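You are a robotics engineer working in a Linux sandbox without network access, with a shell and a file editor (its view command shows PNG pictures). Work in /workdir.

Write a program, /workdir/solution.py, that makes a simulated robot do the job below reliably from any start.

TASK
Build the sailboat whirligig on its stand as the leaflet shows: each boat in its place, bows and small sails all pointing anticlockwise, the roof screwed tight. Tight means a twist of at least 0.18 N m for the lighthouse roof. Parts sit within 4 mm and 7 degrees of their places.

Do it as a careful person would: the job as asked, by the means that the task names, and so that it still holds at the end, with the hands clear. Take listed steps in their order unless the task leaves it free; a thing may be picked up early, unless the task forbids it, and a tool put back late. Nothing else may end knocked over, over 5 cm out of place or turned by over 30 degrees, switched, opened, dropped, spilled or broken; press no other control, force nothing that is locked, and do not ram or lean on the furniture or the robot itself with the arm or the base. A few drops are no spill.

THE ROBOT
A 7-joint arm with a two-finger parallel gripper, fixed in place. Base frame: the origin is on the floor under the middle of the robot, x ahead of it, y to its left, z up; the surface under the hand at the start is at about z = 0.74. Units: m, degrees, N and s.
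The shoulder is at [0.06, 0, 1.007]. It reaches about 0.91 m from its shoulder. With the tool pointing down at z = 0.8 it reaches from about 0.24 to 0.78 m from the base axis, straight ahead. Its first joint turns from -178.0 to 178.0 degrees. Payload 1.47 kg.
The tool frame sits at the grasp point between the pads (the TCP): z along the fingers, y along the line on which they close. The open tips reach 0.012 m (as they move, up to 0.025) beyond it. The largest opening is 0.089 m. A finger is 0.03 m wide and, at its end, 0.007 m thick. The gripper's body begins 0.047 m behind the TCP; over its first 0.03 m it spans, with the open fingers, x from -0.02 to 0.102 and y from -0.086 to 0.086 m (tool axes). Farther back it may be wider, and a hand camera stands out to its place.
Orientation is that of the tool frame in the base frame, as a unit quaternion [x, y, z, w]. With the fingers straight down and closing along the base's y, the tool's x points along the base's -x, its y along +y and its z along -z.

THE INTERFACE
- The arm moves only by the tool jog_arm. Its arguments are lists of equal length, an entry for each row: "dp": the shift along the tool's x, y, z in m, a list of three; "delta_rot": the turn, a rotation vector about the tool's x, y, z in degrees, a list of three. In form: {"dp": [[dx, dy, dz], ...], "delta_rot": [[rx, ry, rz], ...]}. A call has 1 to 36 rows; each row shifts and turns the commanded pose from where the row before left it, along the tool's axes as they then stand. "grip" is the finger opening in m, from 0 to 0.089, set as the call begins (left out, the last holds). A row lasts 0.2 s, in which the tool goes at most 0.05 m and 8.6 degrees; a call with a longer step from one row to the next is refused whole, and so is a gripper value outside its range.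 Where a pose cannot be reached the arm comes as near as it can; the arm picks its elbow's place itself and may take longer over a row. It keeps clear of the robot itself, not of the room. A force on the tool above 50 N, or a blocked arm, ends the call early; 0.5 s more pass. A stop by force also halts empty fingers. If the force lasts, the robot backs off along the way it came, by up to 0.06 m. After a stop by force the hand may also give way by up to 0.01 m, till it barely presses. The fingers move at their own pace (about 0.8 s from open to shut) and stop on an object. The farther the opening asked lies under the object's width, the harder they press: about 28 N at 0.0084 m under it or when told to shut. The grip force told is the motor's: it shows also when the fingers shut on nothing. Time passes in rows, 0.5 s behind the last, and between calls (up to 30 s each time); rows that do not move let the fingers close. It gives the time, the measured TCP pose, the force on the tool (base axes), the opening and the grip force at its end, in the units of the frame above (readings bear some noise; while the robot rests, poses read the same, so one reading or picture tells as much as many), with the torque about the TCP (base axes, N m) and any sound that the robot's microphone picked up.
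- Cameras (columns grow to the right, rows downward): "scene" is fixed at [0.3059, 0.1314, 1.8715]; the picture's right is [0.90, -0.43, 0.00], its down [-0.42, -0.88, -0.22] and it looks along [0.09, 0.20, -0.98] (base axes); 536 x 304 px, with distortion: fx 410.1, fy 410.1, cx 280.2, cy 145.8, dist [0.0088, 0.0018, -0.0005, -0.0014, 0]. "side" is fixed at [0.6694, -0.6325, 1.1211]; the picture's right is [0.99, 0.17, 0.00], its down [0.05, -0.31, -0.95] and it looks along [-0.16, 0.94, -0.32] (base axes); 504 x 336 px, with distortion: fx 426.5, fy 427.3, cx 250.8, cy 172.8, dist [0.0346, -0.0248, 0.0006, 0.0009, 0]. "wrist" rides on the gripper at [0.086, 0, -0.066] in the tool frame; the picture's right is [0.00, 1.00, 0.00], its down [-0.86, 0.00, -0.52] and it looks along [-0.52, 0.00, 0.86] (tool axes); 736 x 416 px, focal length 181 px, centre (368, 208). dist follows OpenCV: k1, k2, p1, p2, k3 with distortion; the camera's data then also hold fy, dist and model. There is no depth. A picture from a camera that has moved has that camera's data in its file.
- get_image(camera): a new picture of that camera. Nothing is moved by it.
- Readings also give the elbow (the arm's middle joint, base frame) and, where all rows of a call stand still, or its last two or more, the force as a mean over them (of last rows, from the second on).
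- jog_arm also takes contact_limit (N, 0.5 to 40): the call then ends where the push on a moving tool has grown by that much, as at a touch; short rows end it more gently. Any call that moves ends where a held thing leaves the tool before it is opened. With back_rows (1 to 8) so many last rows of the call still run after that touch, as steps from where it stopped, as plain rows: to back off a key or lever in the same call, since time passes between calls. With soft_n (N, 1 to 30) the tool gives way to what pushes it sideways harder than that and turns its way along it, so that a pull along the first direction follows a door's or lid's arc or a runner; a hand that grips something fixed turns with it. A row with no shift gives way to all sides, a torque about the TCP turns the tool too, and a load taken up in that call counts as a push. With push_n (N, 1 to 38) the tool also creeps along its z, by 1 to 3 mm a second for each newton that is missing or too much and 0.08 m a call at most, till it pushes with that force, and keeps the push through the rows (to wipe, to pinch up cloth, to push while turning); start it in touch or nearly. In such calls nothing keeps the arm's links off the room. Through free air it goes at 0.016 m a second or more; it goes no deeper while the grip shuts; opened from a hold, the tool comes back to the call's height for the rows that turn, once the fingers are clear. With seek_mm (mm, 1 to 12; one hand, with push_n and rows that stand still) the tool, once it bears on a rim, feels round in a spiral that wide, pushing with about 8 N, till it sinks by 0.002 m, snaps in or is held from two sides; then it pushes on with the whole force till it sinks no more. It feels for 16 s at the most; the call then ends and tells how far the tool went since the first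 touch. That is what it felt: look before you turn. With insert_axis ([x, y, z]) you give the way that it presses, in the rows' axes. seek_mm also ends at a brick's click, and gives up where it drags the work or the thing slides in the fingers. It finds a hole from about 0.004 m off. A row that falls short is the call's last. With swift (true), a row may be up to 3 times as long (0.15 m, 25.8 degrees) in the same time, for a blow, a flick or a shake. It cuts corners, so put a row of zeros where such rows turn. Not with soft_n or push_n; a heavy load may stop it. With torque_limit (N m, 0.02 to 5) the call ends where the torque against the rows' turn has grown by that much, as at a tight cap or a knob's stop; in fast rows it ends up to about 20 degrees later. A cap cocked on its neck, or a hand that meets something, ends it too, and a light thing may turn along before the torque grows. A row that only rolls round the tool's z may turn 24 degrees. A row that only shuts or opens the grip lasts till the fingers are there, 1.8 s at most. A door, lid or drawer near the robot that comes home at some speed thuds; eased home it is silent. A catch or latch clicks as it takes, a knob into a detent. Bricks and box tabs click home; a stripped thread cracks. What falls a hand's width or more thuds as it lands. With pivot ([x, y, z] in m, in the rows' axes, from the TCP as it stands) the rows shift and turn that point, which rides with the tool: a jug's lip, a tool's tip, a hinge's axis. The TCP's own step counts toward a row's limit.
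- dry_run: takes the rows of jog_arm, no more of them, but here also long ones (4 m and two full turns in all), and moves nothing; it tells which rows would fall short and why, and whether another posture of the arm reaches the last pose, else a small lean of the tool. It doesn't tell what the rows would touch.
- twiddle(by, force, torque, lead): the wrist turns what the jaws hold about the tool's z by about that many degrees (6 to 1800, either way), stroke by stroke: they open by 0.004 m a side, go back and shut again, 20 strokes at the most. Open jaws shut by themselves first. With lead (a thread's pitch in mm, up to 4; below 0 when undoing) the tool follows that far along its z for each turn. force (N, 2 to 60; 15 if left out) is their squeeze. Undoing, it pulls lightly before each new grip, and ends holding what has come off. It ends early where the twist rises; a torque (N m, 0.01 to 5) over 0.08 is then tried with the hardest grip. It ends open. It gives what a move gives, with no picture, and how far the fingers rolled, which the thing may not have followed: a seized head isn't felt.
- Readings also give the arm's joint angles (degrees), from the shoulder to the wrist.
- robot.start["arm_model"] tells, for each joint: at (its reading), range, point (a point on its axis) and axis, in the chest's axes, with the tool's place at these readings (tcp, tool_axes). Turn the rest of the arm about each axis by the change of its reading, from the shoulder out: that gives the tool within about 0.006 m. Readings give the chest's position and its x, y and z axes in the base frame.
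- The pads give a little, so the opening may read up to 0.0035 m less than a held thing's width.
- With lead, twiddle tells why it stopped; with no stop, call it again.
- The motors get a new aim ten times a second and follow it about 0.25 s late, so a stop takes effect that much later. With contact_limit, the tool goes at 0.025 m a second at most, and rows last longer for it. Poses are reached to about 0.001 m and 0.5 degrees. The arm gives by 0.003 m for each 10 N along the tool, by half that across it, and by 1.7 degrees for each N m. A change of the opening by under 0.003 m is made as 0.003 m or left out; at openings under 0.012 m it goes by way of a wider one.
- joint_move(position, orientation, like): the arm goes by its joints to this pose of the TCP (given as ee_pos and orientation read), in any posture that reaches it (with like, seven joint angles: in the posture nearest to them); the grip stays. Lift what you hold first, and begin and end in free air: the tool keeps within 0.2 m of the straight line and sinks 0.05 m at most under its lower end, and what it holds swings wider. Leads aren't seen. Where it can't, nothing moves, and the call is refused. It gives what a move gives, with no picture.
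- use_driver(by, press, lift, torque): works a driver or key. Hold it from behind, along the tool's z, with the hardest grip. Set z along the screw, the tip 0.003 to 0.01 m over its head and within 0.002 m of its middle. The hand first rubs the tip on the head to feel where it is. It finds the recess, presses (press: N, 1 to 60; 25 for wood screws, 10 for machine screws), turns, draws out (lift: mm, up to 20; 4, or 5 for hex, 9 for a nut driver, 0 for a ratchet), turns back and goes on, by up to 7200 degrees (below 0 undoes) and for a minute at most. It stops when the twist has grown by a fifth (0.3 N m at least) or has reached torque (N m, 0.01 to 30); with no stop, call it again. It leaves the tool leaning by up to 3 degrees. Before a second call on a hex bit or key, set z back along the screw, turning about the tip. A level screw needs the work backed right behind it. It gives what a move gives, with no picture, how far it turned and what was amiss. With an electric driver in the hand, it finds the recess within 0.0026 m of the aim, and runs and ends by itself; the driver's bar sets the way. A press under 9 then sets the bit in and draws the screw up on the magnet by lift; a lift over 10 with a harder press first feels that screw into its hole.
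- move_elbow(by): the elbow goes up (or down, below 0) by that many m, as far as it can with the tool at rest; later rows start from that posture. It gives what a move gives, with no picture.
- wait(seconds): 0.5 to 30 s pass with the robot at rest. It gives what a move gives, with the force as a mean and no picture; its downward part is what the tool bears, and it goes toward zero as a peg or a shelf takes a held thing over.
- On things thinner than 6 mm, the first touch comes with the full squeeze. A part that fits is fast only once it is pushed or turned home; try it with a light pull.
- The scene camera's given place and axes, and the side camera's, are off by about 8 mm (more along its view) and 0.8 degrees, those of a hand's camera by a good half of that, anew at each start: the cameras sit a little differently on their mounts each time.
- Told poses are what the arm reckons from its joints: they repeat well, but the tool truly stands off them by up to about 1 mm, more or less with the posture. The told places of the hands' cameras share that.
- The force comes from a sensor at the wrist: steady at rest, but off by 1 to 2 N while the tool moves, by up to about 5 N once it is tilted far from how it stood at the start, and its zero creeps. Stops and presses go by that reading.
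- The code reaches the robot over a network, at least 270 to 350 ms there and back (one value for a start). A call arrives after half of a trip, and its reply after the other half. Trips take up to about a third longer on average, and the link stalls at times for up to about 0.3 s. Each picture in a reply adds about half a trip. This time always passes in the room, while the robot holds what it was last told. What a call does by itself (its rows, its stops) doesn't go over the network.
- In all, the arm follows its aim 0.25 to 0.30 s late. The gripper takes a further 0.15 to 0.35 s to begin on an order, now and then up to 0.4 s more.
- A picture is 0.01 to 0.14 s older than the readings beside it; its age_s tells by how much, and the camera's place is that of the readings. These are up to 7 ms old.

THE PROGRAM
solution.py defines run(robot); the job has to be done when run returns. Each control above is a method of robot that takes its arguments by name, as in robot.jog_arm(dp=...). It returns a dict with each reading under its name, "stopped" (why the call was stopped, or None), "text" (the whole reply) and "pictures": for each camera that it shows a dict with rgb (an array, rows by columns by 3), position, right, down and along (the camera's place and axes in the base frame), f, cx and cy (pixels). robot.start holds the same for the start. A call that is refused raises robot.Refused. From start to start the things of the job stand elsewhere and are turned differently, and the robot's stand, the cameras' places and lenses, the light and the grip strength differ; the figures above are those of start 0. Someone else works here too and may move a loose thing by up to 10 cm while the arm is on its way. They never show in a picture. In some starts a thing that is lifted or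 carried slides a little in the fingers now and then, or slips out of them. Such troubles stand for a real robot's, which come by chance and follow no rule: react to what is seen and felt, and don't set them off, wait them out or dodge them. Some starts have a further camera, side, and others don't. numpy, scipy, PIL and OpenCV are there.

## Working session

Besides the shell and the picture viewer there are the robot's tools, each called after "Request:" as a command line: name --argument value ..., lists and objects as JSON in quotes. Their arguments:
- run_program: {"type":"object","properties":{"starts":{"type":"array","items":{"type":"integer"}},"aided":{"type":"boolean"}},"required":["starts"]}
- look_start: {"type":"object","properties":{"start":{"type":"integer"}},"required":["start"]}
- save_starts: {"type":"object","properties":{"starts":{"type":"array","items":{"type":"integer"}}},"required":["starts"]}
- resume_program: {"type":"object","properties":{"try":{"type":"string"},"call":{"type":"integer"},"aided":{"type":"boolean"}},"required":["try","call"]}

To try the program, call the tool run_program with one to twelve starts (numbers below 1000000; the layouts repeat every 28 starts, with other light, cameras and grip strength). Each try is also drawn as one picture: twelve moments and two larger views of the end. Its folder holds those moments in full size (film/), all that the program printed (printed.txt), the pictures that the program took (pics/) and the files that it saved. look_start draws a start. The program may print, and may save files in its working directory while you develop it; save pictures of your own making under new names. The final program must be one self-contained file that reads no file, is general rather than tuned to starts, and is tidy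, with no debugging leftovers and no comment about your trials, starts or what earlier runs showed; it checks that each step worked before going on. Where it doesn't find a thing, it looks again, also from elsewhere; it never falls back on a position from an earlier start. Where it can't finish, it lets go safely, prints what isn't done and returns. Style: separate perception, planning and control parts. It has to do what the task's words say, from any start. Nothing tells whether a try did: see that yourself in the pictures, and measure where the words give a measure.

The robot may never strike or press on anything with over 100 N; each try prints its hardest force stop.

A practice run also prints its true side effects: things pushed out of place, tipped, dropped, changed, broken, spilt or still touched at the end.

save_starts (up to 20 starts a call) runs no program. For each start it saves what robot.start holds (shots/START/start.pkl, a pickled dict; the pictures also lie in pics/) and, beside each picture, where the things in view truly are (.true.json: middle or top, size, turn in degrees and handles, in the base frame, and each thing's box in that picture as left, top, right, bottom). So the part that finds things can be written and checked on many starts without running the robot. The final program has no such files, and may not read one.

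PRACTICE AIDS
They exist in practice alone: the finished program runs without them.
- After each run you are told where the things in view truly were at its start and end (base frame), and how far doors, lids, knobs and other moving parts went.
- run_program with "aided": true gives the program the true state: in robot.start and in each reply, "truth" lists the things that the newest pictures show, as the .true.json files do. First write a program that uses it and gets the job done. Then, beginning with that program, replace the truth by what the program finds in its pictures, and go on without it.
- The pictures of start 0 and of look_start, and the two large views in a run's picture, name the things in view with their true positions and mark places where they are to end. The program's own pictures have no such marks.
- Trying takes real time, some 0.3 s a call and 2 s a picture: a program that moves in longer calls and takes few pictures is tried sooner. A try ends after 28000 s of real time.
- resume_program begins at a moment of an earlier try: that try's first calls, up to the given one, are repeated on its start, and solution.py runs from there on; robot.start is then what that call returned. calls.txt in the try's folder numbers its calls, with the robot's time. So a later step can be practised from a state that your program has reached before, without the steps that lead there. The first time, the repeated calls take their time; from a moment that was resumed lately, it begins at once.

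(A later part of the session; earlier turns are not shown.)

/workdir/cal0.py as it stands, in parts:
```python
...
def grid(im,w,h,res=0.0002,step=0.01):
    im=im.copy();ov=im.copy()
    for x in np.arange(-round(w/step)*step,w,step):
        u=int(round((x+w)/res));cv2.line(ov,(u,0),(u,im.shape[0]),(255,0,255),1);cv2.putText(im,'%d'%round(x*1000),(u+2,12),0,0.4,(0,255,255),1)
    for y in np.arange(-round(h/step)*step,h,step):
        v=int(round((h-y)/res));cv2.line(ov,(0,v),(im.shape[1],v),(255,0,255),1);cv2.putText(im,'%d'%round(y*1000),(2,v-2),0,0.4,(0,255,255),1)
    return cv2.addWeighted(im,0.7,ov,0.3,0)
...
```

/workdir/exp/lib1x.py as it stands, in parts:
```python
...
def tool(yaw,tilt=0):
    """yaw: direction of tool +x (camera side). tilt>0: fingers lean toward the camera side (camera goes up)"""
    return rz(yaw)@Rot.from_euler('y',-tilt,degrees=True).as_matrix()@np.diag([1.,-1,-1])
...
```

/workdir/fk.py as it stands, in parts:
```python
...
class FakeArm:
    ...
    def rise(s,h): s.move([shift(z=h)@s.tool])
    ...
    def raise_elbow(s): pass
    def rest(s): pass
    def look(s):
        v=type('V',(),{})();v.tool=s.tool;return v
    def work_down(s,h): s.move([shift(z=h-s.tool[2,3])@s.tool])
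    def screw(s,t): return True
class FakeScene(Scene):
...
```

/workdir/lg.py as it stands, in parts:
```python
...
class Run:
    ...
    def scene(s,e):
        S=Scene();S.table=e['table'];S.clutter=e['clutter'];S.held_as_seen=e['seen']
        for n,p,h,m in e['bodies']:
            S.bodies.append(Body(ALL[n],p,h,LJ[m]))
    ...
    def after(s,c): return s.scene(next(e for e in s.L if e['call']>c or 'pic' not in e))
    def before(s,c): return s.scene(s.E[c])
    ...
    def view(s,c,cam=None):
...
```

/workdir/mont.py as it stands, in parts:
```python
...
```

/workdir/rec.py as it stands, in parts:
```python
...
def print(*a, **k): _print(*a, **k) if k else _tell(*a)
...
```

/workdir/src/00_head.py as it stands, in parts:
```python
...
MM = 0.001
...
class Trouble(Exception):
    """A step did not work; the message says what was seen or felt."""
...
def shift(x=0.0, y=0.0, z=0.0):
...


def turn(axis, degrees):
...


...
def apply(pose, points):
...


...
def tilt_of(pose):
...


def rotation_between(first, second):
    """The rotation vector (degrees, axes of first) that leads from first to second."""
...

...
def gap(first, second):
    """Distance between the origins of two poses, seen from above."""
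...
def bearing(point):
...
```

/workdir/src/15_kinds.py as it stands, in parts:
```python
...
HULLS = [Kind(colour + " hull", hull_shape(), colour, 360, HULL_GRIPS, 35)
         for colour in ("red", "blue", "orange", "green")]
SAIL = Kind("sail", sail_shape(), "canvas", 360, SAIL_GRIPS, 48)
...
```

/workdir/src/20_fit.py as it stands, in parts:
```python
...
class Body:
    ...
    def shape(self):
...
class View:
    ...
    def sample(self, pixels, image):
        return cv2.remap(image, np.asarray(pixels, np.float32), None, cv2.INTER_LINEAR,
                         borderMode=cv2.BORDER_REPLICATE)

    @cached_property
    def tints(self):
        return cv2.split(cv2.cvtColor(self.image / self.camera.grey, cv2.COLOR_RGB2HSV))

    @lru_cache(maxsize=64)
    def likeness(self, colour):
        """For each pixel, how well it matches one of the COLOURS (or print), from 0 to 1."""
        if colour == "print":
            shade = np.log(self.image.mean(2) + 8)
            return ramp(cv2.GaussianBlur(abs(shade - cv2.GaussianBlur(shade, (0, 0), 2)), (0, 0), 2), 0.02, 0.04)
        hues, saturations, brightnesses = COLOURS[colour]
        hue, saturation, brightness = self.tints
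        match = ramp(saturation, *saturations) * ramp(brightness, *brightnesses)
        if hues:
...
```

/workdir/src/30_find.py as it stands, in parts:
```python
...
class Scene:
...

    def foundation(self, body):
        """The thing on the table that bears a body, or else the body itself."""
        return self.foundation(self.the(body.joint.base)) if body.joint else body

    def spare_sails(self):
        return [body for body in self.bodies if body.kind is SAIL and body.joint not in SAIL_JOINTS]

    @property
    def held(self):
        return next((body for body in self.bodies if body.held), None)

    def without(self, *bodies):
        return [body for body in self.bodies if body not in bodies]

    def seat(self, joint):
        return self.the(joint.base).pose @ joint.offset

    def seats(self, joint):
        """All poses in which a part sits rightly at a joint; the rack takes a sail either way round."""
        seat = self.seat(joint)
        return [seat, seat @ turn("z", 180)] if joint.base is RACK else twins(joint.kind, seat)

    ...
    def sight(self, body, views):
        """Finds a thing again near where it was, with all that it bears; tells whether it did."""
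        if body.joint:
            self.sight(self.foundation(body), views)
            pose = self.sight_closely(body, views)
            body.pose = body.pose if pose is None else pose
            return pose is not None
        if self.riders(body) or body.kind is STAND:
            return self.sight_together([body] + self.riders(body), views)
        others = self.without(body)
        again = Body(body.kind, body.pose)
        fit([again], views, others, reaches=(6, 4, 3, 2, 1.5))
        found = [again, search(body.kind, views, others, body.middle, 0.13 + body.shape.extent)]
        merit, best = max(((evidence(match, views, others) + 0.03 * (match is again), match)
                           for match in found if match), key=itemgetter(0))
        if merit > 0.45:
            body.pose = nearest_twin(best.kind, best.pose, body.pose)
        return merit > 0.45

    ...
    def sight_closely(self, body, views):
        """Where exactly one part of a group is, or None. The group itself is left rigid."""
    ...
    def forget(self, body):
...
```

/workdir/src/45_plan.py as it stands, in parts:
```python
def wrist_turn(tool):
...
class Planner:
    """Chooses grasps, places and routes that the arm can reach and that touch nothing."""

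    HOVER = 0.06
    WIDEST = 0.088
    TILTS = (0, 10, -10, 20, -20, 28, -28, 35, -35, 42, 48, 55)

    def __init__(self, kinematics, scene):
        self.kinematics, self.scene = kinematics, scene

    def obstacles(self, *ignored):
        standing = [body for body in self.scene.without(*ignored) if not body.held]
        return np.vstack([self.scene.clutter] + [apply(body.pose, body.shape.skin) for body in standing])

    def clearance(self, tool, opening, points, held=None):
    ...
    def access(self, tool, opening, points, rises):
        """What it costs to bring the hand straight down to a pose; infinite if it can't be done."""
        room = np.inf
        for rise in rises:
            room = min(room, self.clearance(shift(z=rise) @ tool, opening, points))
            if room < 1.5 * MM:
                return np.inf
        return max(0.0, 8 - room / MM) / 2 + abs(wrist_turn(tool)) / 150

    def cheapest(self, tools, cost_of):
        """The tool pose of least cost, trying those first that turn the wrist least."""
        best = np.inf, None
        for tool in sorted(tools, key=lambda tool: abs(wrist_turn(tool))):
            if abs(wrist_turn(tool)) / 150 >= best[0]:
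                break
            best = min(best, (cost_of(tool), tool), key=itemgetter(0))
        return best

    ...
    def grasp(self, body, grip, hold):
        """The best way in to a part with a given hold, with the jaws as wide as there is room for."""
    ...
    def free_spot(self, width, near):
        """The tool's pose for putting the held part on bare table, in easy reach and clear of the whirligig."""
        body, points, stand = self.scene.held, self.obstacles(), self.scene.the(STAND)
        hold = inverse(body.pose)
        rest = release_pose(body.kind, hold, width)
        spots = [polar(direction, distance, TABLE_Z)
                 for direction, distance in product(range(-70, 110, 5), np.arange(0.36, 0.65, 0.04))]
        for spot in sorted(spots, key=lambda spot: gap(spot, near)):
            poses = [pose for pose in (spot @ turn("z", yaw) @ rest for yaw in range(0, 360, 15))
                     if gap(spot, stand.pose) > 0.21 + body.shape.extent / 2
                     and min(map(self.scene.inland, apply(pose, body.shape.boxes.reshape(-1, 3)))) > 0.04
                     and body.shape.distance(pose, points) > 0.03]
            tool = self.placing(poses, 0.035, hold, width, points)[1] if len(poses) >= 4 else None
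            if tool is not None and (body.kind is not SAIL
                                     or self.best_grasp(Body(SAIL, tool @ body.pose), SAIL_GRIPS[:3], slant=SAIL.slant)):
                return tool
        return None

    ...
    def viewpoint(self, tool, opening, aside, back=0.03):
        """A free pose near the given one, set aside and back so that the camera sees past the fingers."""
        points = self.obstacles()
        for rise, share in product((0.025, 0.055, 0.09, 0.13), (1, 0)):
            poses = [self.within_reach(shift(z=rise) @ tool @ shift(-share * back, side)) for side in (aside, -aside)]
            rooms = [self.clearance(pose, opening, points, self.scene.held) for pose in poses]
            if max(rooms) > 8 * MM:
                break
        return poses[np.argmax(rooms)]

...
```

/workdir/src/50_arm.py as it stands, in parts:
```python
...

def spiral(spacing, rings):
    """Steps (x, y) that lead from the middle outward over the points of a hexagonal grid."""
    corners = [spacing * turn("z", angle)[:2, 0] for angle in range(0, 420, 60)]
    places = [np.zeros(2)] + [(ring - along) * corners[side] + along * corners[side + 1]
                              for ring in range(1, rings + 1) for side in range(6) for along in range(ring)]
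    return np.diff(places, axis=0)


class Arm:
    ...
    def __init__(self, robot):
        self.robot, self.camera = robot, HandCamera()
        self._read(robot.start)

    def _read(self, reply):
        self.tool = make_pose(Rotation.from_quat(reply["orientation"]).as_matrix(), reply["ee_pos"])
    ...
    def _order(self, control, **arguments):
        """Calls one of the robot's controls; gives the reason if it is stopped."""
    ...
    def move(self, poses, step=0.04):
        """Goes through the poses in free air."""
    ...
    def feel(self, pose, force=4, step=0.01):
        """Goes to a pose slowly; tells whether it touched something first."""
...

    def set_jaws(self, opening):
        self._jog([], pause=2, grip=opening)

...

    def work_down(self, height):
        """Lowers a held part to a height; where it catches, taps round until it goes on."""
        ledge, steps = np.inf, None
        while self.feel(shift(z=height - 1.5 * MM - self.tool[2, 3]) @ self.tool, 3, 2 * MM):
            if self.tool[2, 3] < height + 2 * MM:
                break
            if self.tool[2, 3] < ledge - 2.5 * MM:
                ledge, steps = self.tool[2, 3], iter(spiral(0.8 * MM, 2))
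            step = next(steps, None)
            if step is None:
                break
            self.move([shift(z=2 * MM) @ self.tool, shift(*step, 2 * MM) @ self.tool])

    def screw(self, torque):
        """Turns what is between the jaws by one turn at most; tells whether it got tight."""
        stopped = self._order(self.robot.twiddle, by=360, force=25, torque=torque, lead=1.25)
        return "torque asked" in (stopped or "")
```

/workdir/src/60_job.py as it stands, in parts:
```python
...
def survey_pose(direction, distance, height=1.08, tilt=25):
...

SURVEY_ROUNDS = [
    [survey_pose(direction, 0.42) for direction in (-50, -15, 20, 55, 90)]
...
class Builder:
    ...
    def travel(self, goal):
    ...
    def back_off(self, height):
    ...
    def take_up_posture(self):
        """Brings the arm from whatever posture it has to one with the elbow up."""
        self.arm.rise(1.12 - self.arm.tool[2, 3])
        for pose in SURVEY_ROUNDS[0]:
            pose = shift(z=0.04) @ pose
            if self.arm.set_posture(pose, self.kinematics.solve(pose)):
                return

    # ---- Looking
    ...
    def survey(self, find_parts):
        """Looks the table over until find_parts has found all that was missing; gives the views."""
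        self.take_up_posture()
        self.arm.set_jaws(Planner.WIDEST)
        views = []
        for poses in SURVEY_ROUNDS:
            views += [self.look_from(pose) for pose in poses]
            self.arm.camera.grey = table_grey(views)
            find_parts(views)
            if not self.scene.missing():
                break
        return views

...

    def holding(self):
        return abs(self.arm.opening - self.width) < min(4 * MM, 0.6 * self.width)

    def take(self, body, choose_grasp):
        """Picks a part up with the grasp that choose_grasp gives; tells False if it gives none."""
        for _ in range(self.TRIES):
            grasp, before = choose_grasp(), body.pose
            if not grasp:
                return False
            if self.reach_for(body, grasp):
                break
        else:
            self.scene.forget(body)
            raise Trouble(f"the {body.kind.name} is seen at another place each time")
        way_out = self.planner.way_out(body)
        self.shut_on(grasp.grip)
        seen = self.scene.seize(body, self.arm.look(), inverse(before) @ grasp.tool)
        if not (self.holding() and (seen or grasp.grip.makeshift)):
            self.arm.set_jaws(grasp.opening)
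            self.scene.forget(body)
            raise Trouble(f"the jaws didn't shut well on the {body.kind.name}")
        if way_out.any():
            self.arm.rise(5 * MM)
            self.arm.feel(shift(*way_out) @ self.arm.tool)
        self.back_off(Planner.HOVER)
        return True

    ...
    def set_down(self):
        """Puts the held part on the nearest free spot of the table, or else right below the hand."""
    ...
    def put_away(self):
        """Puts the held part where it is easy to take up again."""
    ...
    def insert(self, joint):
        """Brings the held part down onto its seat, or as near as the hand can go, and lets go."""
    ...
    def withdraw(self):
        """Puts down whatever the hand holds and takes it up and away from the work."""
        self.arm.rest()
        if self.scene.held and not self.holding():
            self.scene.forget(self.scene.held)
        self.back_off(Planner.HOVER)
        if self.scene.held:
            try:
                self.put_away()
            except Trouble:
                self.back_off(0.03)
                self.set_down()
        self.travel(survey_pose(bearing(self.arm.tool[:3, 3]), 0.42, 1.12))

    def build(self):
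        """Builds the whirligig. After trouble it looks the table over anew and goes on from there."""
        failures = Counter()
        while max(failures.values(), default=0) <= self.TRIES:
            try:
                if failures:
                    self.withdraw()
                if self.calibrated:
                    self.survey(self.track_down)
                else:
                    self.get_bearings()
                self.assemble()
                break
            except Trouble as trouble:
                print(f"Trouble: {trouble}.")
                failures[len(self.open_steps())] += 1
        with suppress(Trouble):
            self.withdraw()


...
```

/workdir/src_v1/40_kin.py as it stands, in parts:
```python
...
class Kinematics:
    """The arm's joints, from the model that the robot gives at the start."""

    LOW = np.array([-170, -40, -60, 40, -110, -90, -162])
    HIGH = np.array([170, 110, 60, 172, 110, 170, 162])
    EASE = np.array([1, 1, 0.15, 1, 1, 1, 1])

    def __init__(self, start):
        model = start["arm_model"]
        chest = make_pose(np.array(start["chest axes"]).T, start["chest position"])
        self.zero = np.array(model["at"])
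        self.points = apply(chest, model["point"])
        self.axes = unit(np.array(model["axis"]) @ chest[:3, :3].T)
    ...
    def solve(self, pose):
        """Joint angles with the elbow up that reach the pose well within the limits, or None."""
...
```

```bash
cd /workdir && cat dv.py; for s in 6 7 18 21; do echo == $s; grep -A40 "sight sail" runs/022_start$s/trace.txt | grep -E "seize sail|down taps|let go|mounted sail" | cut -c1-150 | awk '!/mounted/' ; done
```

```text
import glob,pickle,cv2,numpy as np
for f in sorted(glob.glob('/workdir/src/*.py')): exec(compile(open(f).read(),f,'exec'))
from mont import mont
def load(run): return pickle.load(open(glob.glob('/workdir/runs/%s*/log.pkl'%run)[0],'rb'))
def mkviews(L,cam): 
    V=[]
    for p in L:
        v=View(p,cam,p['reading']['gripper_width']);v.rgb=p['rgb'];v.tag=p['tag'];V.append(v)
    return V
def overlay(v,bodies,others=(),z=4,size=None,pad=12):
    E=[v.edges_of(b,list(bodies)+list(others)) for b in bodies];px=np.vstack([e[1] for e in E])
    if len(px)==0: return np.zeros((50,50,3),np.uint8)
    lo=np.maximum(px.min(0)-pad,0).astype(int);hi=np.minimum(px.max(0)+pad,v.size).astype(int)
    if size: z=size/max(hi-lo)
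    im=cv2.resize(np.ascontiguousarray(v.rgb[lo[1]:hi[1],lo[0]:hi[0],::-1]),None,fx=z,fy=z,interpolation=cv2.INTER_CUBIC)
    for p in px: cv2.circle(im,tuple(np.round(((p-lo+0.5)*z-0.5)*4).astype(int)),4,(255,0,255),-1,cv2.LINE_AA,2)
    return im
def label(im,t): 
    im=np.ascontiguousarray(im);cv2.putText(im,t,(3,14),0,0.5,(0,0,0),3);cv2.putText(im,t,(3,14),0,0.5,(0,255,255),1);return im
np.set_printoptions(suppress=True,precision=4,linewidth=200)
def rectify(v,T,x0,x1,y0,y1,res=0.15,grid=10):
    X,Y=np.meshgrid(np.arange(x0,x1,res),np.arange(y1,y0,-res));P=apply(T,np.stack([X,Y,0*X],-1)*MM)
    px=v.project(P).astype(np.float32);im=cv2.remap(np.ascontiguousarray(v.rgb[:,:,::-1]),px[...,0],px[...,1],cv2.INTER_CUBIC)
    for x in range(int(np.ceil(x0/grid))*grid,int(x1),grid):
        for y in range(int(np.ceil(y0/grid))*grid,int(y1),grid): cv2.drawMarker(im,(int(round((x-x0)/res)),int(round((y1-y)/res))),(0,0,255) if x and y else (255,0,0),0,7,1)
    return im
== 6
 387 1211.0  seize sail True off [ 0.1 -0.9 -0.5] [ 0.2  0.1 -0.3] bias [ 0.  -1.2  0.1] [0.6 0.  0. ] w 0.026 tilt 20 [ 24  46  18  71 -22  46  19]
 428 1292.6  down taps 19 [8.8 8.9 8.9 8.7 8.7 8.8 8.7 8.8 8.7 8.8 8.5 8.8 8.  7.4 7.3 7.8 7.9 8.7 8.8] F [-0.4, 0.4, 1.1]
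 436 1316.5  down taps 2 [ 7.3 -1.4] F [-0.2, 0.7, 0.4]
 436 1316.5  let go [ 0.6 -0.9 -1.3] [-0.4  0.  -0.2] F [-0.2, 0.7, 0.4]
 474 1433.5  seize sail True off [-0.3 -1.   0.2] [ 0.2 -0.2  0. ] bias [-0.1 -1.3 -0.1] [ 0.6 -0.2  0. ] w 0.026 tilt 20 [ 32  45   6  72 -10  44  14
 487 1467.0  down taps 5 [12.4 13.3 13.2 12.6 -0.5] F [-0.1, 0.4, 1.1]
 487 1467.0  let go [-0.7  0.8 -0.6] [ 0.2 -0.1 -0.5] F [-0.1, 0.4, 1.1]
 500 1501.0  seize sail True off [ 0.8  0.1 -0.6] [-0.1 -0.  -0.1] bias [ 0.5 -0.3  0.7] [0.3 1.  0. ] w 0.0048 tilt 0 [ 45  20  -8 112   4  48 -83]
 511 1530.2  down taps 4 [12.5 12.5 11.8 -0.3] F [-0.1, 0.3, 0.8]
 511 1530.2  let go [ 0.7  0.7 -0.2] [ 0.  -0.2  0.1] F [-0.1, 0.3, 0.8]
 523 1555.6  seize sail True off [-0.9 -0.1 -0.1] [ 0.  -0.1 -0.1] bias [-0.6 -0.6 -0.8] [ 0.5 -0.9 -0. ] w 0.0048 tilt 0 [ 44  48 -13  68  11  66  92
 588 1677.0  down taps 31 [16.2 17.5 16.6 16.3 16.3 16.5 16.4 16.4 16.2 16.3 16.3 14.1  6.1  5.9  5.7  5.8  5.4  5.7  5.7  5.8  5.8  5.7  5.6  5.6  5.
 588 1677.0  let go [-0.2  1.1  5.3] [0.2 0.1 0.3] F [-0.4, 0.2, 0.8]
 600 1702.2  seize sail True off [-0.6  0.3  0. ] [ 0.  -0.3  0.2] bias [-1.8 -0.5 -1. ] [ 0.5 -2.3 -0. ] w 0.0048 tilt 0 [44 32 -9 93  5 55 94]
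 605 1719.6  down taps 1 [-0.2] F [-0.1, 0.1, 0.8]
 605 1719.6  let go [ 0.1  0.9 -0.2] [ 0.3 -0.1  0.1] F [-0.1, 0.1, 0.8]
== 7
 363 1121.7  seize sail True off [-1.3 -1.3 -1. ] [ 0.5 -0.  -0.1] bias [ 0.9 -0.6  0.5] [0.4 0.2 0. ] w 0.0048 tilt 48 [ 46  70  34  44  17  68 -95]
 369 1152.1  down taps 1 [0.4] F [-0.3, -0.5, 0.5]
 369 1152.1  let go [-0.4  0.5  0.3] [0.  0.1 0.3] F [-0.3, -0.5, 0.5]
 414 1245.0  down taps 19 [3.8 3.7 3.8 3.9 3.8 3.7 3.7 3.7 3.8 3.9 3.8 3.8 3.7 3.8 3.7 3.6 3.7 3.7 3.8] F [-0.1, 0.3, 0.7]
 426 1272.2  seize sail True off [0.2 0.5 0.5] [-0.3  0.2  0.5] bias [-0.7 -0.5 -0.7] [ 0.1 -1.   0. ] w 0.0048 tilt 0 [ 68  49  11  65  -9  66 112]
 436 1307.3  down taps 3 [11.6 12.5 -0.1] F [-0.1, 0.3, 0.6]
 436 1307.3  let go [ 0.4 -0.5 -0.1] [-0.3  0.2  0. ] F [-0.1, 0.3, 0.6]
 449 1348.1  seize sail True off [1.8 0.1 0.4] [-0.1  0.3  0.4] bias [-0.9 -0.2 -0.9] [-0.1 -1.1  0. ] w 0.0048 tilt 0 [ 67  34  12  90  -8  56 114]
 454 1378.5  down taps 1 [-0.4] F [-0.5, 0.2, 2.6]
 454 1378.5  let go [-0.2  0.3 -0.4] [-0.   0.2 -0.2] F [-0.5, 0.2, 2.6]
 467 1419.7  seize sail True off [ 0.2 -0.4 -0.1] [-0.   0.1  0.4] bias [ 0.5 -0.7  0.9] [0.2 1.1 0. ] w 0.0048 tilt 0 [ 67  23  13 108  -7  50 -63]
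 472 1436.4  down taps 1 [-0.6] F [-0.2, 0.1, 0.4]
 472 1436.4  let go [ 0.5 -0.2 -0.6] [-0.1  0.1 -0.3] F [-0.2, 0.1, 0.4]
== 18
 387 1119.3  seize sail True off [ 0.2 -0.3  1.3] [-0.2  0.1  0.2] bias [-1.1 -0.2 -2.7] [ 0.2 -2.7 -0. ] w 0.0048 tilt 0 [ 62  38  18  86 -13  59 -26
 392 1138.5  down taps 1 [-0.4] F [0.0, -0.7, 0.7]
 392 1138.5  let go [ 0.5 -0.2 -0.4] [ 0.  -0.1 -0.1] F [0.0, -0.7, 0.7]
 405 1169.0  seize sail True off [ 0.4 -0.5  0.2] [ 0.1  0.1 -0.2] bias [ 0.4 -0.1 -0.2] [-0.   0.7 -0. ] w 0.0053 tilt 0 [ 62  27  30 106 -17  52 -11
 410 1189.0  down taps 1 [0.1] F [-0.1, -0.8, 0.5]
 410 1189.0  let go [-0.3  0.3  0.1] [ 0.1  0.1 -0.3] F [-0.1, -0.8, 0.5]
 423 1219.6  seize sail True off [-1.7 -0.6  0.8] [ 0.1 -0.2  0.7] bias [ 1.6 -0.  -0.1] [-0.1  0.9 -0. ] w 0.0048 tilt 0 [ 68  23  30 112 -14  49  -5
 456 1291.5  down taps 15 [13.4 13.5 13.4 13.6 12.7 12.7 13.5 13.5 13.6 13.7 13.5 12.5 12.  12.  -0.3] F [-0.1, -0.5, 1.0]
 456 1291.5  let go [-1.9 -0.5 -0.3] [ 0.1  0.1 -0. ] F [-0.1, -0.5, 1.0]
 468 1317.2  seize sail True off [-2.9 -0.2 -0.1] [ 0.1 -0.2  0.3] bias [ 2.8 -0.1 -0. ] [0. 1. 0.] w 0.0048 tilt 0 [ 59  32  26  98 -17  54 -18]
 509 1396.3  down taps 19 [13.6 13.5 13.6 13.6 13.5 13.6 13.5 13.6 13.5 13.3 13.7 13.5 13.5 13.6 12.9 12.4 11.9 11.9 12.7] F [-0.2, -0.8, 1.0]
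 518 1418.5  down taps 2 [11.8 -0.3] F [0.0, -0.1, 1.1]
 518 1418.5  let go [ 0.4 -0.1 -0.3] [-0.   0.2 -0. ] F [0.0, -0.1, 1.1]
 557 1552.0  seize sail True off [-0.6 -0.6  0.7] [ 0.3 -0.2  0.6] bias [-0.9 -0.2 -2.1] [ 0.2 -2.  -0. ] w 0.0048 tilt 0 [ 75  22  21 112 -11  48  -8
 562 1567.9  down taps 1 [-0.2] F [-0.2, -0.3, 1.3]
 562 1567.9  let go [-0.2  0.1 -0.2] [0.1 0.2 0.2] F [-0.2, -0.3, 1.3]
== 21
 376 1105.3  seize sail True off [ 0.5  1.2 -0.1] [-0.4 -0.1 -0. ] bias [-1.7  0.7 -0.4] [-0.3 -1.4  0. ] w 0.0047 tilt 0 [ 59  34  15  91 -10  56 140
 383 1134.3  down taps 1 [0.3] F [0.2, 0.1, 1.0]
 383 1134.3  let go [-0.2  0.6  0.3] [-0.   0.1  0.4] F [0.2, 0.1, 1.0]
 396 1171.0  seize sail True off [ 3.3 -0.2 -0.7] [0.  0.3 0.1] bias [ 2.   0.8 -1.6] [-0.2 -0.8  0. ] w 0.0047 tilt 0 [ 56  27  23 104 -13  52 -33]
 403 1195.7  down taps 2 [ 8.9 -0.1] F [-0.7, -0.2, 0.4]
 403 1195.7  let go [ 0.8  0.1 -0.1] [-0.1 -0.1  0.2] F [-0.7, -0.2, 0.4]
 416 1227.4  seize sail True off [-0.2  0.2  0.5] [ 0.3  0.  -0.5] bias [0.5 0.7 1. ] [-0.2  1.3 -0. ] w 0.0047 tilt 0 [ 53  20  31 116 -14  48 -25]
 421 1248.5  down taps 1 [-0.2] F [0.3, 0.1, 0.6]
 421 1248.5  let go [-0.6  1.1 -0.2] [ 0.5 -0.1 -0.1] F [0.3, 0.1, 0.6]
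 433 1283.3  seize sail True off [0.2 0.7 0.2] [ 0.1 -0.  -0. ] bias [0.5 0.9 1.3] [-0.3  1.6  0. ] w 0.0047 tilt 0 [ 57  13  32 124 -10  45 -22]
 438 1304.0  down taps 1 [-0.1] F [0.4, 0.2, 0.8]
 438 1304.0  let go [ 0.1 -0.5 -0.1] [-0.2 -0.3  0.4] F [0.4, 0.2, 0.8]
```

```bash
cd /workdir && export OMP_NUM_THREADS=1 OPENBLAS_NUM_THREADS=1 && sed -n 160,183p runs/022_start6/trace.txt | cut -c1-170; cat > /tmp/t1.py <<'E'
import sys;sys.path.insert(0,'/workdir')
from lg import *
R=Run('022_start6')
for c,e in R.E.items():
    if 370<=c<=392 or 470<=c<=480:
        print(c,e['stack'][-2:],[(np.round(t['centre'],4).tolist(),t['yaw'],t['tilt']) for t in e['truth'] if 'sail' in t['name']])
print([t for t in R.E[385]['truth'] if 'sail' in t['name']][0]);print(SAIL.shape.middle)
E
python3 /tmp/t1.py | cut -c1-260
```

```text
 362 1131.1  sight stand True [-0.3 -0.4  0. ] [ 0.   0.  -0.2] 0.44 0.71
 362 1131.1  mounted orange hull -0.7 yaw 25.9
 365 1143.4  sight green hull True [-0.1 -0.4  0. ] [ 0.   0.  -0.1] 0.94 0.96
 368 1150.4  sight green hull True [ 0.1 -0.2 -0. ] [0. 0. 0.] 0.81 0.93
 370 1154.1  seize green hull True off [-0.2 -0.2  0.9] [-0.3  0.4  0.3] bias [-1.2 -0.2  0.3] [ 0.6 -0.3  0. ] w 0.036 tilt 20 [-50  59   3  65   1  36 -10]
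 373 1162.8    true held green boat hull [-0.8  0.1 -0.7] 1
 373 1162.8  sight stand True [-0.4 -0.3  0. ] [0.  0.  0.3] 0.53 0.64
 373 1162.8  closely white arm [0.1 0.2 0. ] [ 0.   0.  -0.2] 0.83
 373 1162.8  held True [-0.9  0.1  0. ] [0. 0. 0.] free [-0.4  0.2  0.1] [-0.3 -0.2  0. ] 0.79 [  8  32 -20  90  -1  76 144]
 375 1174.0  down taps 1 [-0.6] F [0.0, 0.2, 1.1]
 375 1174.0  let go [ 1.2  0.9 -0.6] [-0.1 -0.2 -0.2] F [0.0, 0.2, 1.1]
 379 1180.3  sight stand True [ 0.5 -0.2  0. ] [0. 0. 0.] 0.60 0.62
 379 1180.3  mounted green hull -0.7 yaw 26.3
 382 1200.7  sight rack True [ 0.4 -0.7 -0. ] [0. 0. 0.] 0.92 0.95
 382 1200.7  closely sail [0.2 0.  0. ] [0.  0.  0.3] 0.87
 382 1200.7  sight sail True [ 0.6 -0.7 -0. ] [0.  0.  0.3] 0.87 0.79
 385 1207.6  sight rack True [ 0.1  0.  -0. ] [ 0.  0. -0.] 0.94 0.95
 385 1207.6  closely sail [ 0. -0.  0.] [0.  0.  0.3] 0.82
 385 1207.6  sight sail True [ 0.2 -0.  -0. ] [0.  0.  0.2] 0.82 0.81
 387 1211.0  seize sail True off [ 0.1 -0.9 -0.5] [ 0.2  0.1 -0.3] bias [ 0.  -1.2  0.1] [0.6 0.  0. ] w 0.026 tilt 20 [ 24  46  18  71 -22  46  19]
 390 1221.8    true held wooden sail [ 1.3 -1.9 -5.5] 2
 390 1221.8  sight stand True [0.1 1.5 0. ] [ 0.   0.  -0.1] 0.85 0.76
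 390 1221.8  closely blue hull [0.2 0.7 0. ] [0.  0.  0.4] 0.90
 390 1221.8  held True [-1.3 -1.5 -0.8] [ 0.  -1.4 -0. ] free [ 1.8 -1.1 -2.6] [ 0.8 -0.2 -0. ] 0.75 [ 16 -27  16 141 -14  67  99]
370 ['fetch', 'take'] [([0.475, 0.335, 0.81], -62.0, 0), ([0.537, 0.367, 0.81], -62.0, 0), ([0.599, 0.4, 0.81], -62.0, 0), ([0.661, 0.433, 0.81], -62.0, 0)]
373 ['line_up', 'look_from'] [([0.475, 0.335, 0.81], -62.0, 0), ([0.537, 0.367, 0.81], -62.0, 0), ([0.599, 0.4, 0.81], -62.0, 0), ([0.661, 0.433, 0.81], -62.0, 0)]
379 ['height_on_seat', 'look_from'] [([0.475, 0.335, 0.81], -62.0, 0), ([0.537, 0.367, 0.81], -62.0, 0), ([0.599, 0.4, 0.81], -62.0, 0), ([0.661, 0.433, 0.81], -62.0, 0)]
382 ['reach_for', 'look_from'] [([0.475, 0.335, 0.81], -62.0, 0), ([0.537, 0.367, 0.81], -62.0, 0), ([0.599, 0.4, 0.81], -62.0, 0), ([0.661, 0.433, 0.81], -62.0, 0)]
385 ['take', 'reach_for'] [([0.475, 0.335, 0.81], -62.0, 0), ([0.537, 0.367, 0.81], -62.0, 0), ([0.599, 0.4, 0.81], -62.0, 0), ([0.661, 0.433, 0.81], -62.0, 0)]
387 ['fetch', 'take'] [([0.475, 0.335, 0.81], -62.0, 0), ([0.537, 0.367, 0.81], -62.0, 0), ([0.599, 0.4, 0.81], -62.0, 0), ([0.661, 0.432, 0.81], -62.0, 0)]
390 ['line_up', 'look_from'] [([0.475, 0.335, 0.81], -62.0, 0), ([0.537, 0.367, 0.81], -62.0, 0), ([0.599, 0.4, 0.81], -62.0, 0), ([0.375, 0.125, 0.908], -154.0, 2)]
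472 ['take', 'reach_for'] [([0.475, 0.335, 0.81], -62.0, 0), ([0.537, 0.367, 0.81], -62.0, 0), ([0.599, 0.4, 0.81], -62.0, 0), ([0.661, 0.433, 0.81], -62.0, 0)]
474 ['fetch', 'take'] [([0.475, 0.335, 0.81], -62.0, 0), ([0.537, 0.367, 0.81], -62.0, 0), ([0.599, 0.4, 0.81], -62.0, 0), ([0.661, 0.433, 0.81], -62.0, 0)]
477 ['line_up', 'look_from'] [([0.475, 0.335, 0.81], -62.0, 0), ([0.537, 0.367, 0.81], -62.0, 0), ([0.599, 0.4, 0.81], -62.0, 0), ([0.378, 0.123, 0.905], -154.0, 0)]
{'name': 'wooden sail', 'centre': [0.475, 0.335, 0.81], 'size': [0.096, 0.005, 0.128], 'yaw': -62.0, 'tilt': 0, 'foot_top_z': [0.746, 0.874]}
[-0.012  0.     0.064]
```

```bash
cd /workdir && export OMP_NUM_THREADS=1 OPENBLAS_NUM_THREADS=1 && cat > /tmp/t2.py <<'E'
import sys;sys.path.insert(0,'/workdir')
from lg import *
np.set_printoptions(precision=1)
for r in ('022_start6','022_start7','022_start18','022_start21'):
    R=Run(r);cs=list(R.E)
    for i,c in enumerate(cs):
        e=R.E[c]
        if e['stack'][-2:]==['take','reach_for']:
            S=R.before(c);v=R.view(c)
            near=min(S.bodies,key=lambda b:np.linalg.norm(b.middle-v.tool[:3,3]))
            if near.kind is not SAIL or not near.joint: continue
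            out=[]
            for cc in (cs[i-1],c):
                A=R.after(cc);b=min((b for b in A.bodies if b.kind is SAIL),key=lambda b:gap(b.pose,near.pose))
                t=min((t for t in R.E[c]['truth'] if 'sail' in t['name']),key=lambda t:np.linalg.norm(t['centre']-b.middle))
                seat=min(A.seats(b.joint),key=lambda s:np.linalg.norm(rotation_between(s,b.pose)))
                out+=[((apply(p,SAIL.shape.middle)-t['centre'])@p[:3,:3]/MM)[:2] for p in (b.pose,seat)]
            # in hand
            n=next(k for k in cs if k>c and 'line_up' in R.E[k]['stack']);H=R.before(n).held;H2=R.after(n).held or H;w=R.view(n)
            t=min((t for t in R.E[n]['truth'] if 'sail' in t['name']),key=lambda t:np.linalg.norm(t['centre']-apply(w.tool,H.middle)))
            print(r[4:],c,'hover close/rack',out[0],out[1],'down close/rack',out[2],out[3],'hand',(apply(w.tool,H.middle)-t['centre'])@(w.tool@H.pose)[:3,:3]/MM,'tilt %.0f'%(180-tilt_of(v.tool)))
E
python3 /tmp/t2.py | cut -c1-200
```

```text
start6 385 hover close/rack [1.4 0. ] [ 1.3 -0. ] down close/rack [1.5 0.1] [1.4 0.1] hand [ 2.1  0.6 -4.9] tilt 20
start6 472 hover close/rack [1.1 0.3] [1.1 0.4] down close/rack [1.2 0.3] [1.1 0.4] hand [ 1.5  0.6 -0.5] tilt 20
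start6 498 hover close/rack [1.2 0.2] [1.2 0.1] down close/rack [1. 0.] [ 1.  -0.1] hand [-0.5  0.5  0.1] tilt 0
start6 521 hover close/rack [0.9 0.1] [ 0.6 -0.1] down close/rack [ 0.2 -0.1] [ 0.3 -0.1] hand [0.6 0.1 5.5] tilt 0
start6 598 hover close/rack [0.8 0.1] [0.3 0.3] down close/rack [ 0.4 -0.3] [ 0. -0.] hand [ 0.3 -0.5 -0. ] tilt 0
start7 361 hover close/rack [-0.8  0.4] [-1.  1.] down close/rack [-0.4  0.3] [-0.8  1.1] hand [ 0.1 -1.  -0.7] tilt 48
start7 424 hover close/rack [-0.5  0.3] [-0.6  0.3] down close/rack [-1.3  0.4] [-1.2  0.2] hand [-0.   0.4 -0.3] tilt 0
start7 447 hover close/rack [-0.9  1. ] [-0.6  1.1] down close/rack [-0.2  1. ] [-0.5  1.1] hand [-0.5  0.4 -0.7] tilt 0
start7 465 hover close/rack [0.6 0.3] [0.6 0.3] down close/rack [0.6 0. ] [0.1 0.1] hand [ 0.5  0.6 -0.4] tilt 0
start18 385 hover close/rack [ 0.4 -0.3] [ 0.8 -0.4] down close/rack [ 0.6 -0.2] [ 0.8 -0.3] hand [ 1.5 -0.2 -0.3] tilt 0
start18 403 hover close/rack [0.9 0.7] [0.5 0.6] down close/rack [0.6 0.3] [0.6 0.3] hand [ 1.  -0.8 -0.1] tilt 0
start18 421 hover close/rack [0.9 0.6] [0.7 0.6] down close/rack [2.3 0.4] [1.  0.5] hand [ 1.2  0.3 -0.7] tilt 0
start18 466 hover close/rack [0.8 0.1] [0.9 0.1] down close/rack [ 3. -0.] [ 0.8 -0. ] hand [ 3.1  0.4 -0.8] tilt 0
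start18 555 hover close/rack [ 0.7 -0. ] [ 1.3 -0. ] down close/rack [ 0.8 -0.2] [ 1.6 -0.1] hand [ 1.   0.3 -0.3] tilt 0
start21 374 hover close/rack [0.7 0.5] [0.8 0.7] down close/rack [1.5 0.4] [0.8 0.7] hand [ 0.8 -0.8 -0.4] tilt 0
start21 394 hover close/rack [0.5 1.2] [0.8 1.2] down close/rack [-1.4  1.2] [0.9 1.2] hand [-1.5 -0.4 -0.4] tilt 0
start21 414 hover close/rack [1.2 1. ] [1.5 1.1] down close/rack [1.7 1.3] [1.4 1.4] hand [-0.6  0.1 -0.2] tilt 0
start21 431 hover close/rack [1. 1.] [1.2 0.9] down close/rack [1.2 1.1] [1.1 1. ] hand [ 1.   0.3 -0.1] tilt 0
```

```bash
cd /workdir && python3 - <<'E'
import re
def sub(f,a,b,n=1):
    s=open(f).read();assert s.count(a)>=1,(f,a);open(f,'w').write(s.replace(a,b) if n==0 else s.replace(a,b,n))
sub('src/20_fit.py','@lru_cache(maxsize=64)\n    def likeness','@lru_cache(maxsize=8)\n    def likeness')
sub('src/30_find.py','''            pose = self.sight_closely(body, views)
            body.pose = body.pose if pose is None else pose
            return pose is not None
''','''            return self.sight_closely(body, views) is not None
''')
sub('src/40_kin.py','-90, -162]','-90, -172]');sub('src/40_kin.py','170, 162]','170, 172]')
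sub('src/45_plan.py','''            if abs(wrist_turn(tool)) / 150 >= best[0]:''','''            if abs(wrist_turn(tool)) / self.WRIST_TURN >= min(best[0], 1):''')
sub('src/45_plan.py','''+ abs(wrist_turn(tool)) / 150
''','''+ abs(wrist_turn(tool)) / self.WRIST_TURN
''')
sub('src/45_plan.py','''    WIDEST = 0.088
''','''    WIDEST = 0.088
    WRIST_TURN = 152
''')
sub('src/45_plan.py','product((0.025, 0.055, 0.09, 0.13), (1, 0))','product((0.025, 0.055, 0.09, 0.13, 0.18, 0.24), (1, 0))')
sub('src/50_arm.py','''def spiral(spacing, rings):
    """Steps (x, y) that lead from the middle outward over the points of a hexagonal grid."""
    corners = [spacing * turn("z", angle)[:2, 0] for angle in range(0, 420, 60)]
    places = [np.zeros(2)] + [(ring - along) * corners[side] + along * corners[side + 1]
                              for ring in range(1, rings + 1) for side in range(6) for along in range(ring)]
    return np.diff(places, axis=0)
''','''def hexagonal_grid(spacing, size):
    """Points (x, y) round the origin."""
    return [spacing * np.array([i + j / 2, j * np.sqrt(3) / 2]) for i, j in product(range(-size, size + 1), repeat=2)]
''')
s=open('src/50_arm.py').read();i=s.index('    def work_down');
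s=s[:i]+'''    def work_down(self, height):
        """Lowers a held part to a height. Where it catches, it taps round the place where it got deepest."""
        start, place, deepest, ledge = self.tool, np.zeros(2), np.zeros(2), np.inf
        untried, taps = [], 0
        while self.feel(shift(*place, height - 1.5 * MM - start[2, 3]) @ start, 3, 2 * MM):
            level, taps = self.tool[2, 3], taps + 1
            if level < ledge - 2.5 * MM:
                untried, taps = [step + place for step in hexagonal_grid(0.8 * MM, 6) if step.any()], 0
            if level < ledge - 0.6 * MM:
                deepest, ledge = place, level
            if level < height + 2 * MM or taps > 24:
                return
            place = untried.pop(np.argmin(np.linalg.norm(np.array(untried) - deepest, axis=1)))
            self.move([shift(z=2 * MM) @ self.tool, shift(*place, level + 2 * MM - start[2, 3]) @ start])

    def screw(self, torque):
        """Turns what is between the jaws by one turn at most and unwinds the wrist; tells whether it got tight."""
        wrist = self.angles[6]
        stopped = self._order(self.robot.twiddle, by=360, force=25, torque=torque, lead=1.25)
        self.move([self.tool @ turn("z", share * (wrist - self.angles[6])) for share in (0.5, 1.0)])
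        return "torque asked" in (stopped or "")
'''
open('src/50_arm.py','w').write(s)
E
grep -n "commanded pose\|measured one" runs/022_start6/*.txt | head -3 | cut -c1-200; cat exp/e9.py
```

```text
runs/022_start6/printed.txt:2: 152 STOP jog_arm stopped in row 8: the held thing left the tool; the commanded pose is now the measured one
runs/022_start6/printed.txt:3: 152 Trouble: stopped in row 8: the held thing left the tool; the commanded pose is now the measured one.
runs/022_start6/printed.txt:5: 306 STOP jog_arm stopped in row 6: the held thing left the tool; the commanded pose is now the measured one

def _true_of(b, kind, near):
    T = [t for t in _LOG[-1]['truth'] if all(w in t['name'].split() for w in kind.name.split())]
    return min(T, key=lambda t: np.linalg.norm(t['centre'] - near), default=None)
def _run(robot):
    b = Builder(robot); b.get_bearings(); rng = np.random.default_rng(int(b.scene.the(STAND).pose[0, 3] * 1e4))
    S = b.scene; dropped = []
    todo = S.spare_sails() + [S.the(k) for k in (ROOF, LANTERN, BLACK_TOWER, WHITE_TOWER, GALLERY, *HULLS, TEAL_ARM, WHITE_ARM)]
    for n, body in enumerate(todo):
        try:
            if not b.take(body, lambda: b.planner.best_grasp(body, body.kind.grips[:1], lambda g, h: 0.0)): continue
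            if n < 3:
                b.arm.move([shift(*rng.normal(0, 0.006 * n, 2), rng.uniform(-0.04, 0.02)) @ b.arm.tool])
            else:
                spot = b.planner.free_spot(b.width, b.arm.tool)
                b.travel(b.planner.within_reach(shift(z=rng.uniform(0.08, 0.12)) @ spot))
                b.arm.move([b.arm.tool @ turn('x', rng.choice([-1, 1]) * rng.uniform(35, 55)) @ turn('y', rng.uniform(-15, 15))])
            near = apply(b.arm.tool @ body.pose, body.shape.middle)
            b.arm._jog([], pause=5, grip=0.088); S.forget(body); b.arm.rise(0.05)
            b.look_from(upright(*near[:2], 1.0, bearing(near)) @ FINGERS_DOWN); t = _true_of(b, body.kind, near * (1, 1, 0) + (0, 0, 0.75))
            _tell('dropped', body.kind.name, t and (t['centre'], t['yaw'], t['tilt']))
            if t:
                p = np.array(t['centre']); b.look_round(p + np.r_[rng.normal(0, 0.008, 2), 0], p[2] + 0.11)
                S.clutter = np.vstack([S.clutter, p + [(0, 0, 0), (.03, 0, 0), (-.03, 0, 0), (0, .03, 0), (0, -.03, 0)] * np.array((1, 1, 0))]) if n >= 3 else S.clutter
        except Trouble as t:
            _tell('trouble', t); b.arm._jog([], pause=5, grip=0.088); S.forget(body); b.arm.rise(0.05)
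    for pose in SURVEY_ROUNDS[0]: b.look_from(pose)
```

```bash
cd /workdir && python3 - <<'E'
def sub(f,a,b,n=1):
    s=open(f).read();assert s.count(a)>=1,(f,a);open(f,'w').write(s.replace(a,b) if n==0 else s.replace(a,b,n))
J='src/60_job.py'
sub(J,'''        """Brings the arm from whatever posture it has to one with the elbow up."""
        self.arm.rise(1.12 - self.arm.tool[2, 3])
        for pose in SURVEY_ROUNDS[0]:
            pose = shift(z=0.04) @ pose
            if self.arm.set_posture(pose, self.kinematics.solve(pose)):
                return
''','''        """Lifts the hand above everything and brings the arm from any posture to one with the elbow up."""
        with suppress(Trouble):
            self.back_off(CLEAR_HEIGHT - self.arm.tool[2, 3])
        for pose in sorted(REST_POSES, key=lambda pose: gap(pose, self.arm.tool)):
            if self.arm.tool[2, 3] > CLEAR_HEIGHT - 0.1 and self.arm.set_posture(pose, self.kinematics.solve(pose)):
                return
        raise Trouble("the arm can't take up its working posture")

    def retreat(self):
        """Takes the hand up and away from the work: by a planned way if there is one, else straight up."""
        with suppress(Trouble):
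            self.back_off(Planner.HOVER)
            self.travel(min(REST_POSES, key=lambda pose: gap(pose, self.arm.tool)))
        self.take_up_posture()
''')
sub(J,'''SURVEY_ROUNDS = [''','''CLEAR_HEIGHT = 1.13
REST_POSES = [survey_pose(direction, 0.42, CLEAR_HEIGHT, 0) for direction in range(-50, 100, 20)]
SURVEY_ROUNDS = [''')
sub(J,'''        self.take_up_posture()
        self.arm.set_jaws(Planner.WIDEST)
''','''        self.arm.set_jaws(Planner.WIDEST)
''')
sub(J,'''        self.arm.rest()
        if self.scene.held and not self.holding():
            self.scene.forget(self.scene.held)
        self.back_off(Planner.HOVER)
        if self.scene.held:
            try:
                self.put_away()
            except Trouble:
                self.back_off(0.03)
                self.set_down()
        self.travel(survey_pose(bearing(self.arm.tool[:3, 3]), 0.42, 1.12))
''','''        for put_down in (self.put_away, self.set_down, None):
            self.arm.rest()
            if self.scene.held and self.arm.jaws_empty:
                self.scene.forget(self.scene.held)
            self.retreat()
            if not (self.scene.held and put_down):
                return
            with suppress(Trouble):
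                put_down()
''')
sub(J,'''                if failures:
                    self.withdraw()
''','''                if failures:
                    self.withdraw()
                else:
                    self.take_up_posture()
''')
sub(J,'''    def holding(self):
        return abs(self.arm.opening - self.width) < min(4 * MM, 0.6 * self.width)

''','')
sub(J,'''        if not (self.holding() and (seen or grasp.grip.makeshift)):''','''        if self.arm.jaws_empty or abs(self.arm.opening - self.width) > 4 * MM or not (seen or grasp.grip.makeshift):''')
A='src/50_arm.py'
sub(A,'''        self._read(robot.start)
''','''        self._read(robot.start)
        self.opening_asked = self.opening
''')
sub(A,'''    def set_jaws(self, opening):
''','''    @property
    def jaws_empty(self):
        return self.opening < self.opening_asked + 2 * MM

    def set_jaws(self, opening):
        self.opening_asked = opening
''')
sub('fk.py','''    def rest(s): pass
''','''    def rest(s): pass
    jaws_empty=False
    def set_posture(s,t,a): s.tool=t;return True
    def lower(s,h): s.move([shift(z=h-s.tool[2,3])@s.tool])
''')
E
export OMP_NUM_THREADS=1 OPENBLAS_NUM_THREADS=1; time python3 fk.py | cut -c1-220
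```

```text
0 ['reloc black tower piece', 'black t t28'] T25
1 ['reloc green hull', 'reloc green hull', 'reloc green hull', 'reloc green hull', 'TROUBLE Trouble("the green hull can\'t be brought to its place")'] T13
2 ['reloc brass disc', 'reloc black tower piece'] T20
3 ['reloc green hull', 'reloc black tower piece', 'black t t35'] T12
4 ['reloc blue hull', 'reloc blue hull', 'reloc blue hull', 'reloc blue hull', 'TROUBLE Trouble("the blue hull can\'t be brought to its place")'] T5
5 ['reloc red hull', 'reloc teal arm'] T18
6 [] T13
7 ['reloc green hull', 'reloc blue hull'] T17
8 ['reloc green hull'] T14
9 ['reloc brass disc', 'brass d t28', 'sail t28'] T18
10 ['reloc orange hull', 'reloc blue hull'] T15
11 ['reloc brass disc', 'reloc white tower piece', 'sail t28'] T22
12 ['sail t28'] T14
13 ['reloc brass disc', 'sail t42'] T17
14 [] T12
15 ['reloc green hull', 'reloc blue hull', 'reloc blue hull', 'reloc blue hull', 'reloc blue hull', 'TROUBLE Trouble("the blue hull can\'t be brought to its place")'] T8
16 ['reloc black tower piece', 'black t t35'] T17
17 ['reloc red hull', 'reloc orange hull', 'sail t28'] T22
18 ['reloc lantern bead', 'red hul t28', 'reloc blue hull', 'reloc blue hull', 'reloc blue hull', 'reloc blue hull', 'TROUBLE Trouble("the blue hull can\'t be brought to its place")'] T14
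19 ['reloc gallery disc'] T13
20 ['reloc gallery disc', 'reloc lantern bead', 'lantern t28'] T22
21 ['reloc brass disc', 'brass d t35', 'reloc teal arm', 'teal ar t35', 'reloc blue hull', 'reloc blue hull', 'reloc blue hull', 'reloc blue hull', 'TROUBLE Trouble("the blue hull can\'t be brought to its place")'] T12
22 ['reloc black tower piece', 'black t t35', 'reloc blue hull', 'reloc blue hull', 'reloc blue hull', 'reloc blue hull', 'TROUBLE Trouble("the blue hull can\'t be brought to its place")'] T11
23 ['reloc green hull', 'sail t28'] T17
24 ['reloc lantern bead', 'reloc green hull'] T15
25 ['reloc black tower piece'] T11
26 [] T12
27 ['reloc red hull', 'reloc green hull', 'reloc black tower piece', 'black t t28', 'green h t35', 'sail t28'] T15
real	3m34.591s
user	6m57.997s
sys	0m1.646s
```

```bash
cd /workdir && python3 - <<'E'
def sub(f,a,b,n=1):
    s=open(f).read();assert s.count(a)>=1,(f,a);open(f,'w').write(s.replace(a,b) if n==0 else s.replace(a,b,n))
P='src/45_plan.py'
sub(P,'''/ self.WRIST_TURN >= min(best[0], 1):''','''/ 150 >= best[0]:''')
sub(P,'''        return max(0.0, 8 - room / MM) / 2 + abs(wrist_turn(tool)) / self.WRIST_TURN
''','''        wound_up = abs(self.kinematics.solve(shift(z=rises[0]) @ tool)[6]) > self.WRIST_LIMIT
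        return np.inf if wound_up else max(0.0, 8 - room / MM) / 2 + abs(wrist_turn(tool)) / 150
''')
sub(P,'WRIST_TURN = 152','WRIST_LIMIT = 160')
sub(P,'''        for spot in sorted(spots, key=lambda spot: gap(spot, near)):
            poses = [pose for pose in (spot @ turn("z", yaw) @ rest for yaw in range(0, 360, 15))
''','''        # A hull is laid crosswise, so that the wrist can take it either way round.
        yaws = [yaw for yaw in range(0, 360, 15) if body.kind not in HULLS or 45 <= yaw % 180 <= 135]
        for spot in sorted(spots, key=lambda spot: gap(spot, near)):
            poses = [pose for pose in (spot @ turn("z", yaw) @ rest for yaw in yaws)
''')
E
export OMP_NUM_THREADS=1 OPENBLAS_NUM_THREADS=1; time python3 fk.py | cut -c1-220
```

```text
0 ['reloc black tower piece', 'black t t28'] T15
1 ['reloc green hull'] T11
2 ['reloc brass disc', 'reloc black tower piece'] T15
3 ['reloc green hull', 'reloc black tower piece', 'black t t35'] T14
4 [] T14
5 ['reloc red hull', 'reloc teal arm'] T22
6 ['green h t35'] T26
7 ['reloc green hull', 'reloc blue hull'] T29
8 ['reloc green hull'] T18
9 ['reloc brass disc', 'brass d t28', 'sail t28'] T34
10 ['reloc orange hull'] T18
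11 ['reloc brass disc', 'reloc white tower piece', 'sail t28'] T25
12 ['sail t28'] T22
13 ['reloc brass disc', 'sail t42'] T21
14 [] T16
15 ['reloc green hull'] T22
16 ['reloc black tower piece', 'black t t35'] T24
17 ['reloc red hull', 'reloc orange hull', 'sail t28'] T25
18 ['reloc lantern bead', 'red hul t28', 'sail t35'] T23
19 ['reloc gallery disc'] T15
20 ['reloc gallery disc', 'reloc lantern bead', 'lantern t28'] T29
21 ['reloc brass disc', 'brass d t35', 'reloc teal arm', 'teal ar t35'] T25
22 ['reloc black tower piece', 'black t t35'] T28
23 ['reloc green hull', 'sail t28'] T37
24 ['reloc lantern bead', 'reloc green hull'] T30
25 ['reloc black tower piece'] T27
26 [] T28
27 ['reloc red hull', 'reloc black tower piece', 'black t t28', 'sail t28'] T27
real	5m27.350s
user	9m42.958s
sys	0m1.797s
```

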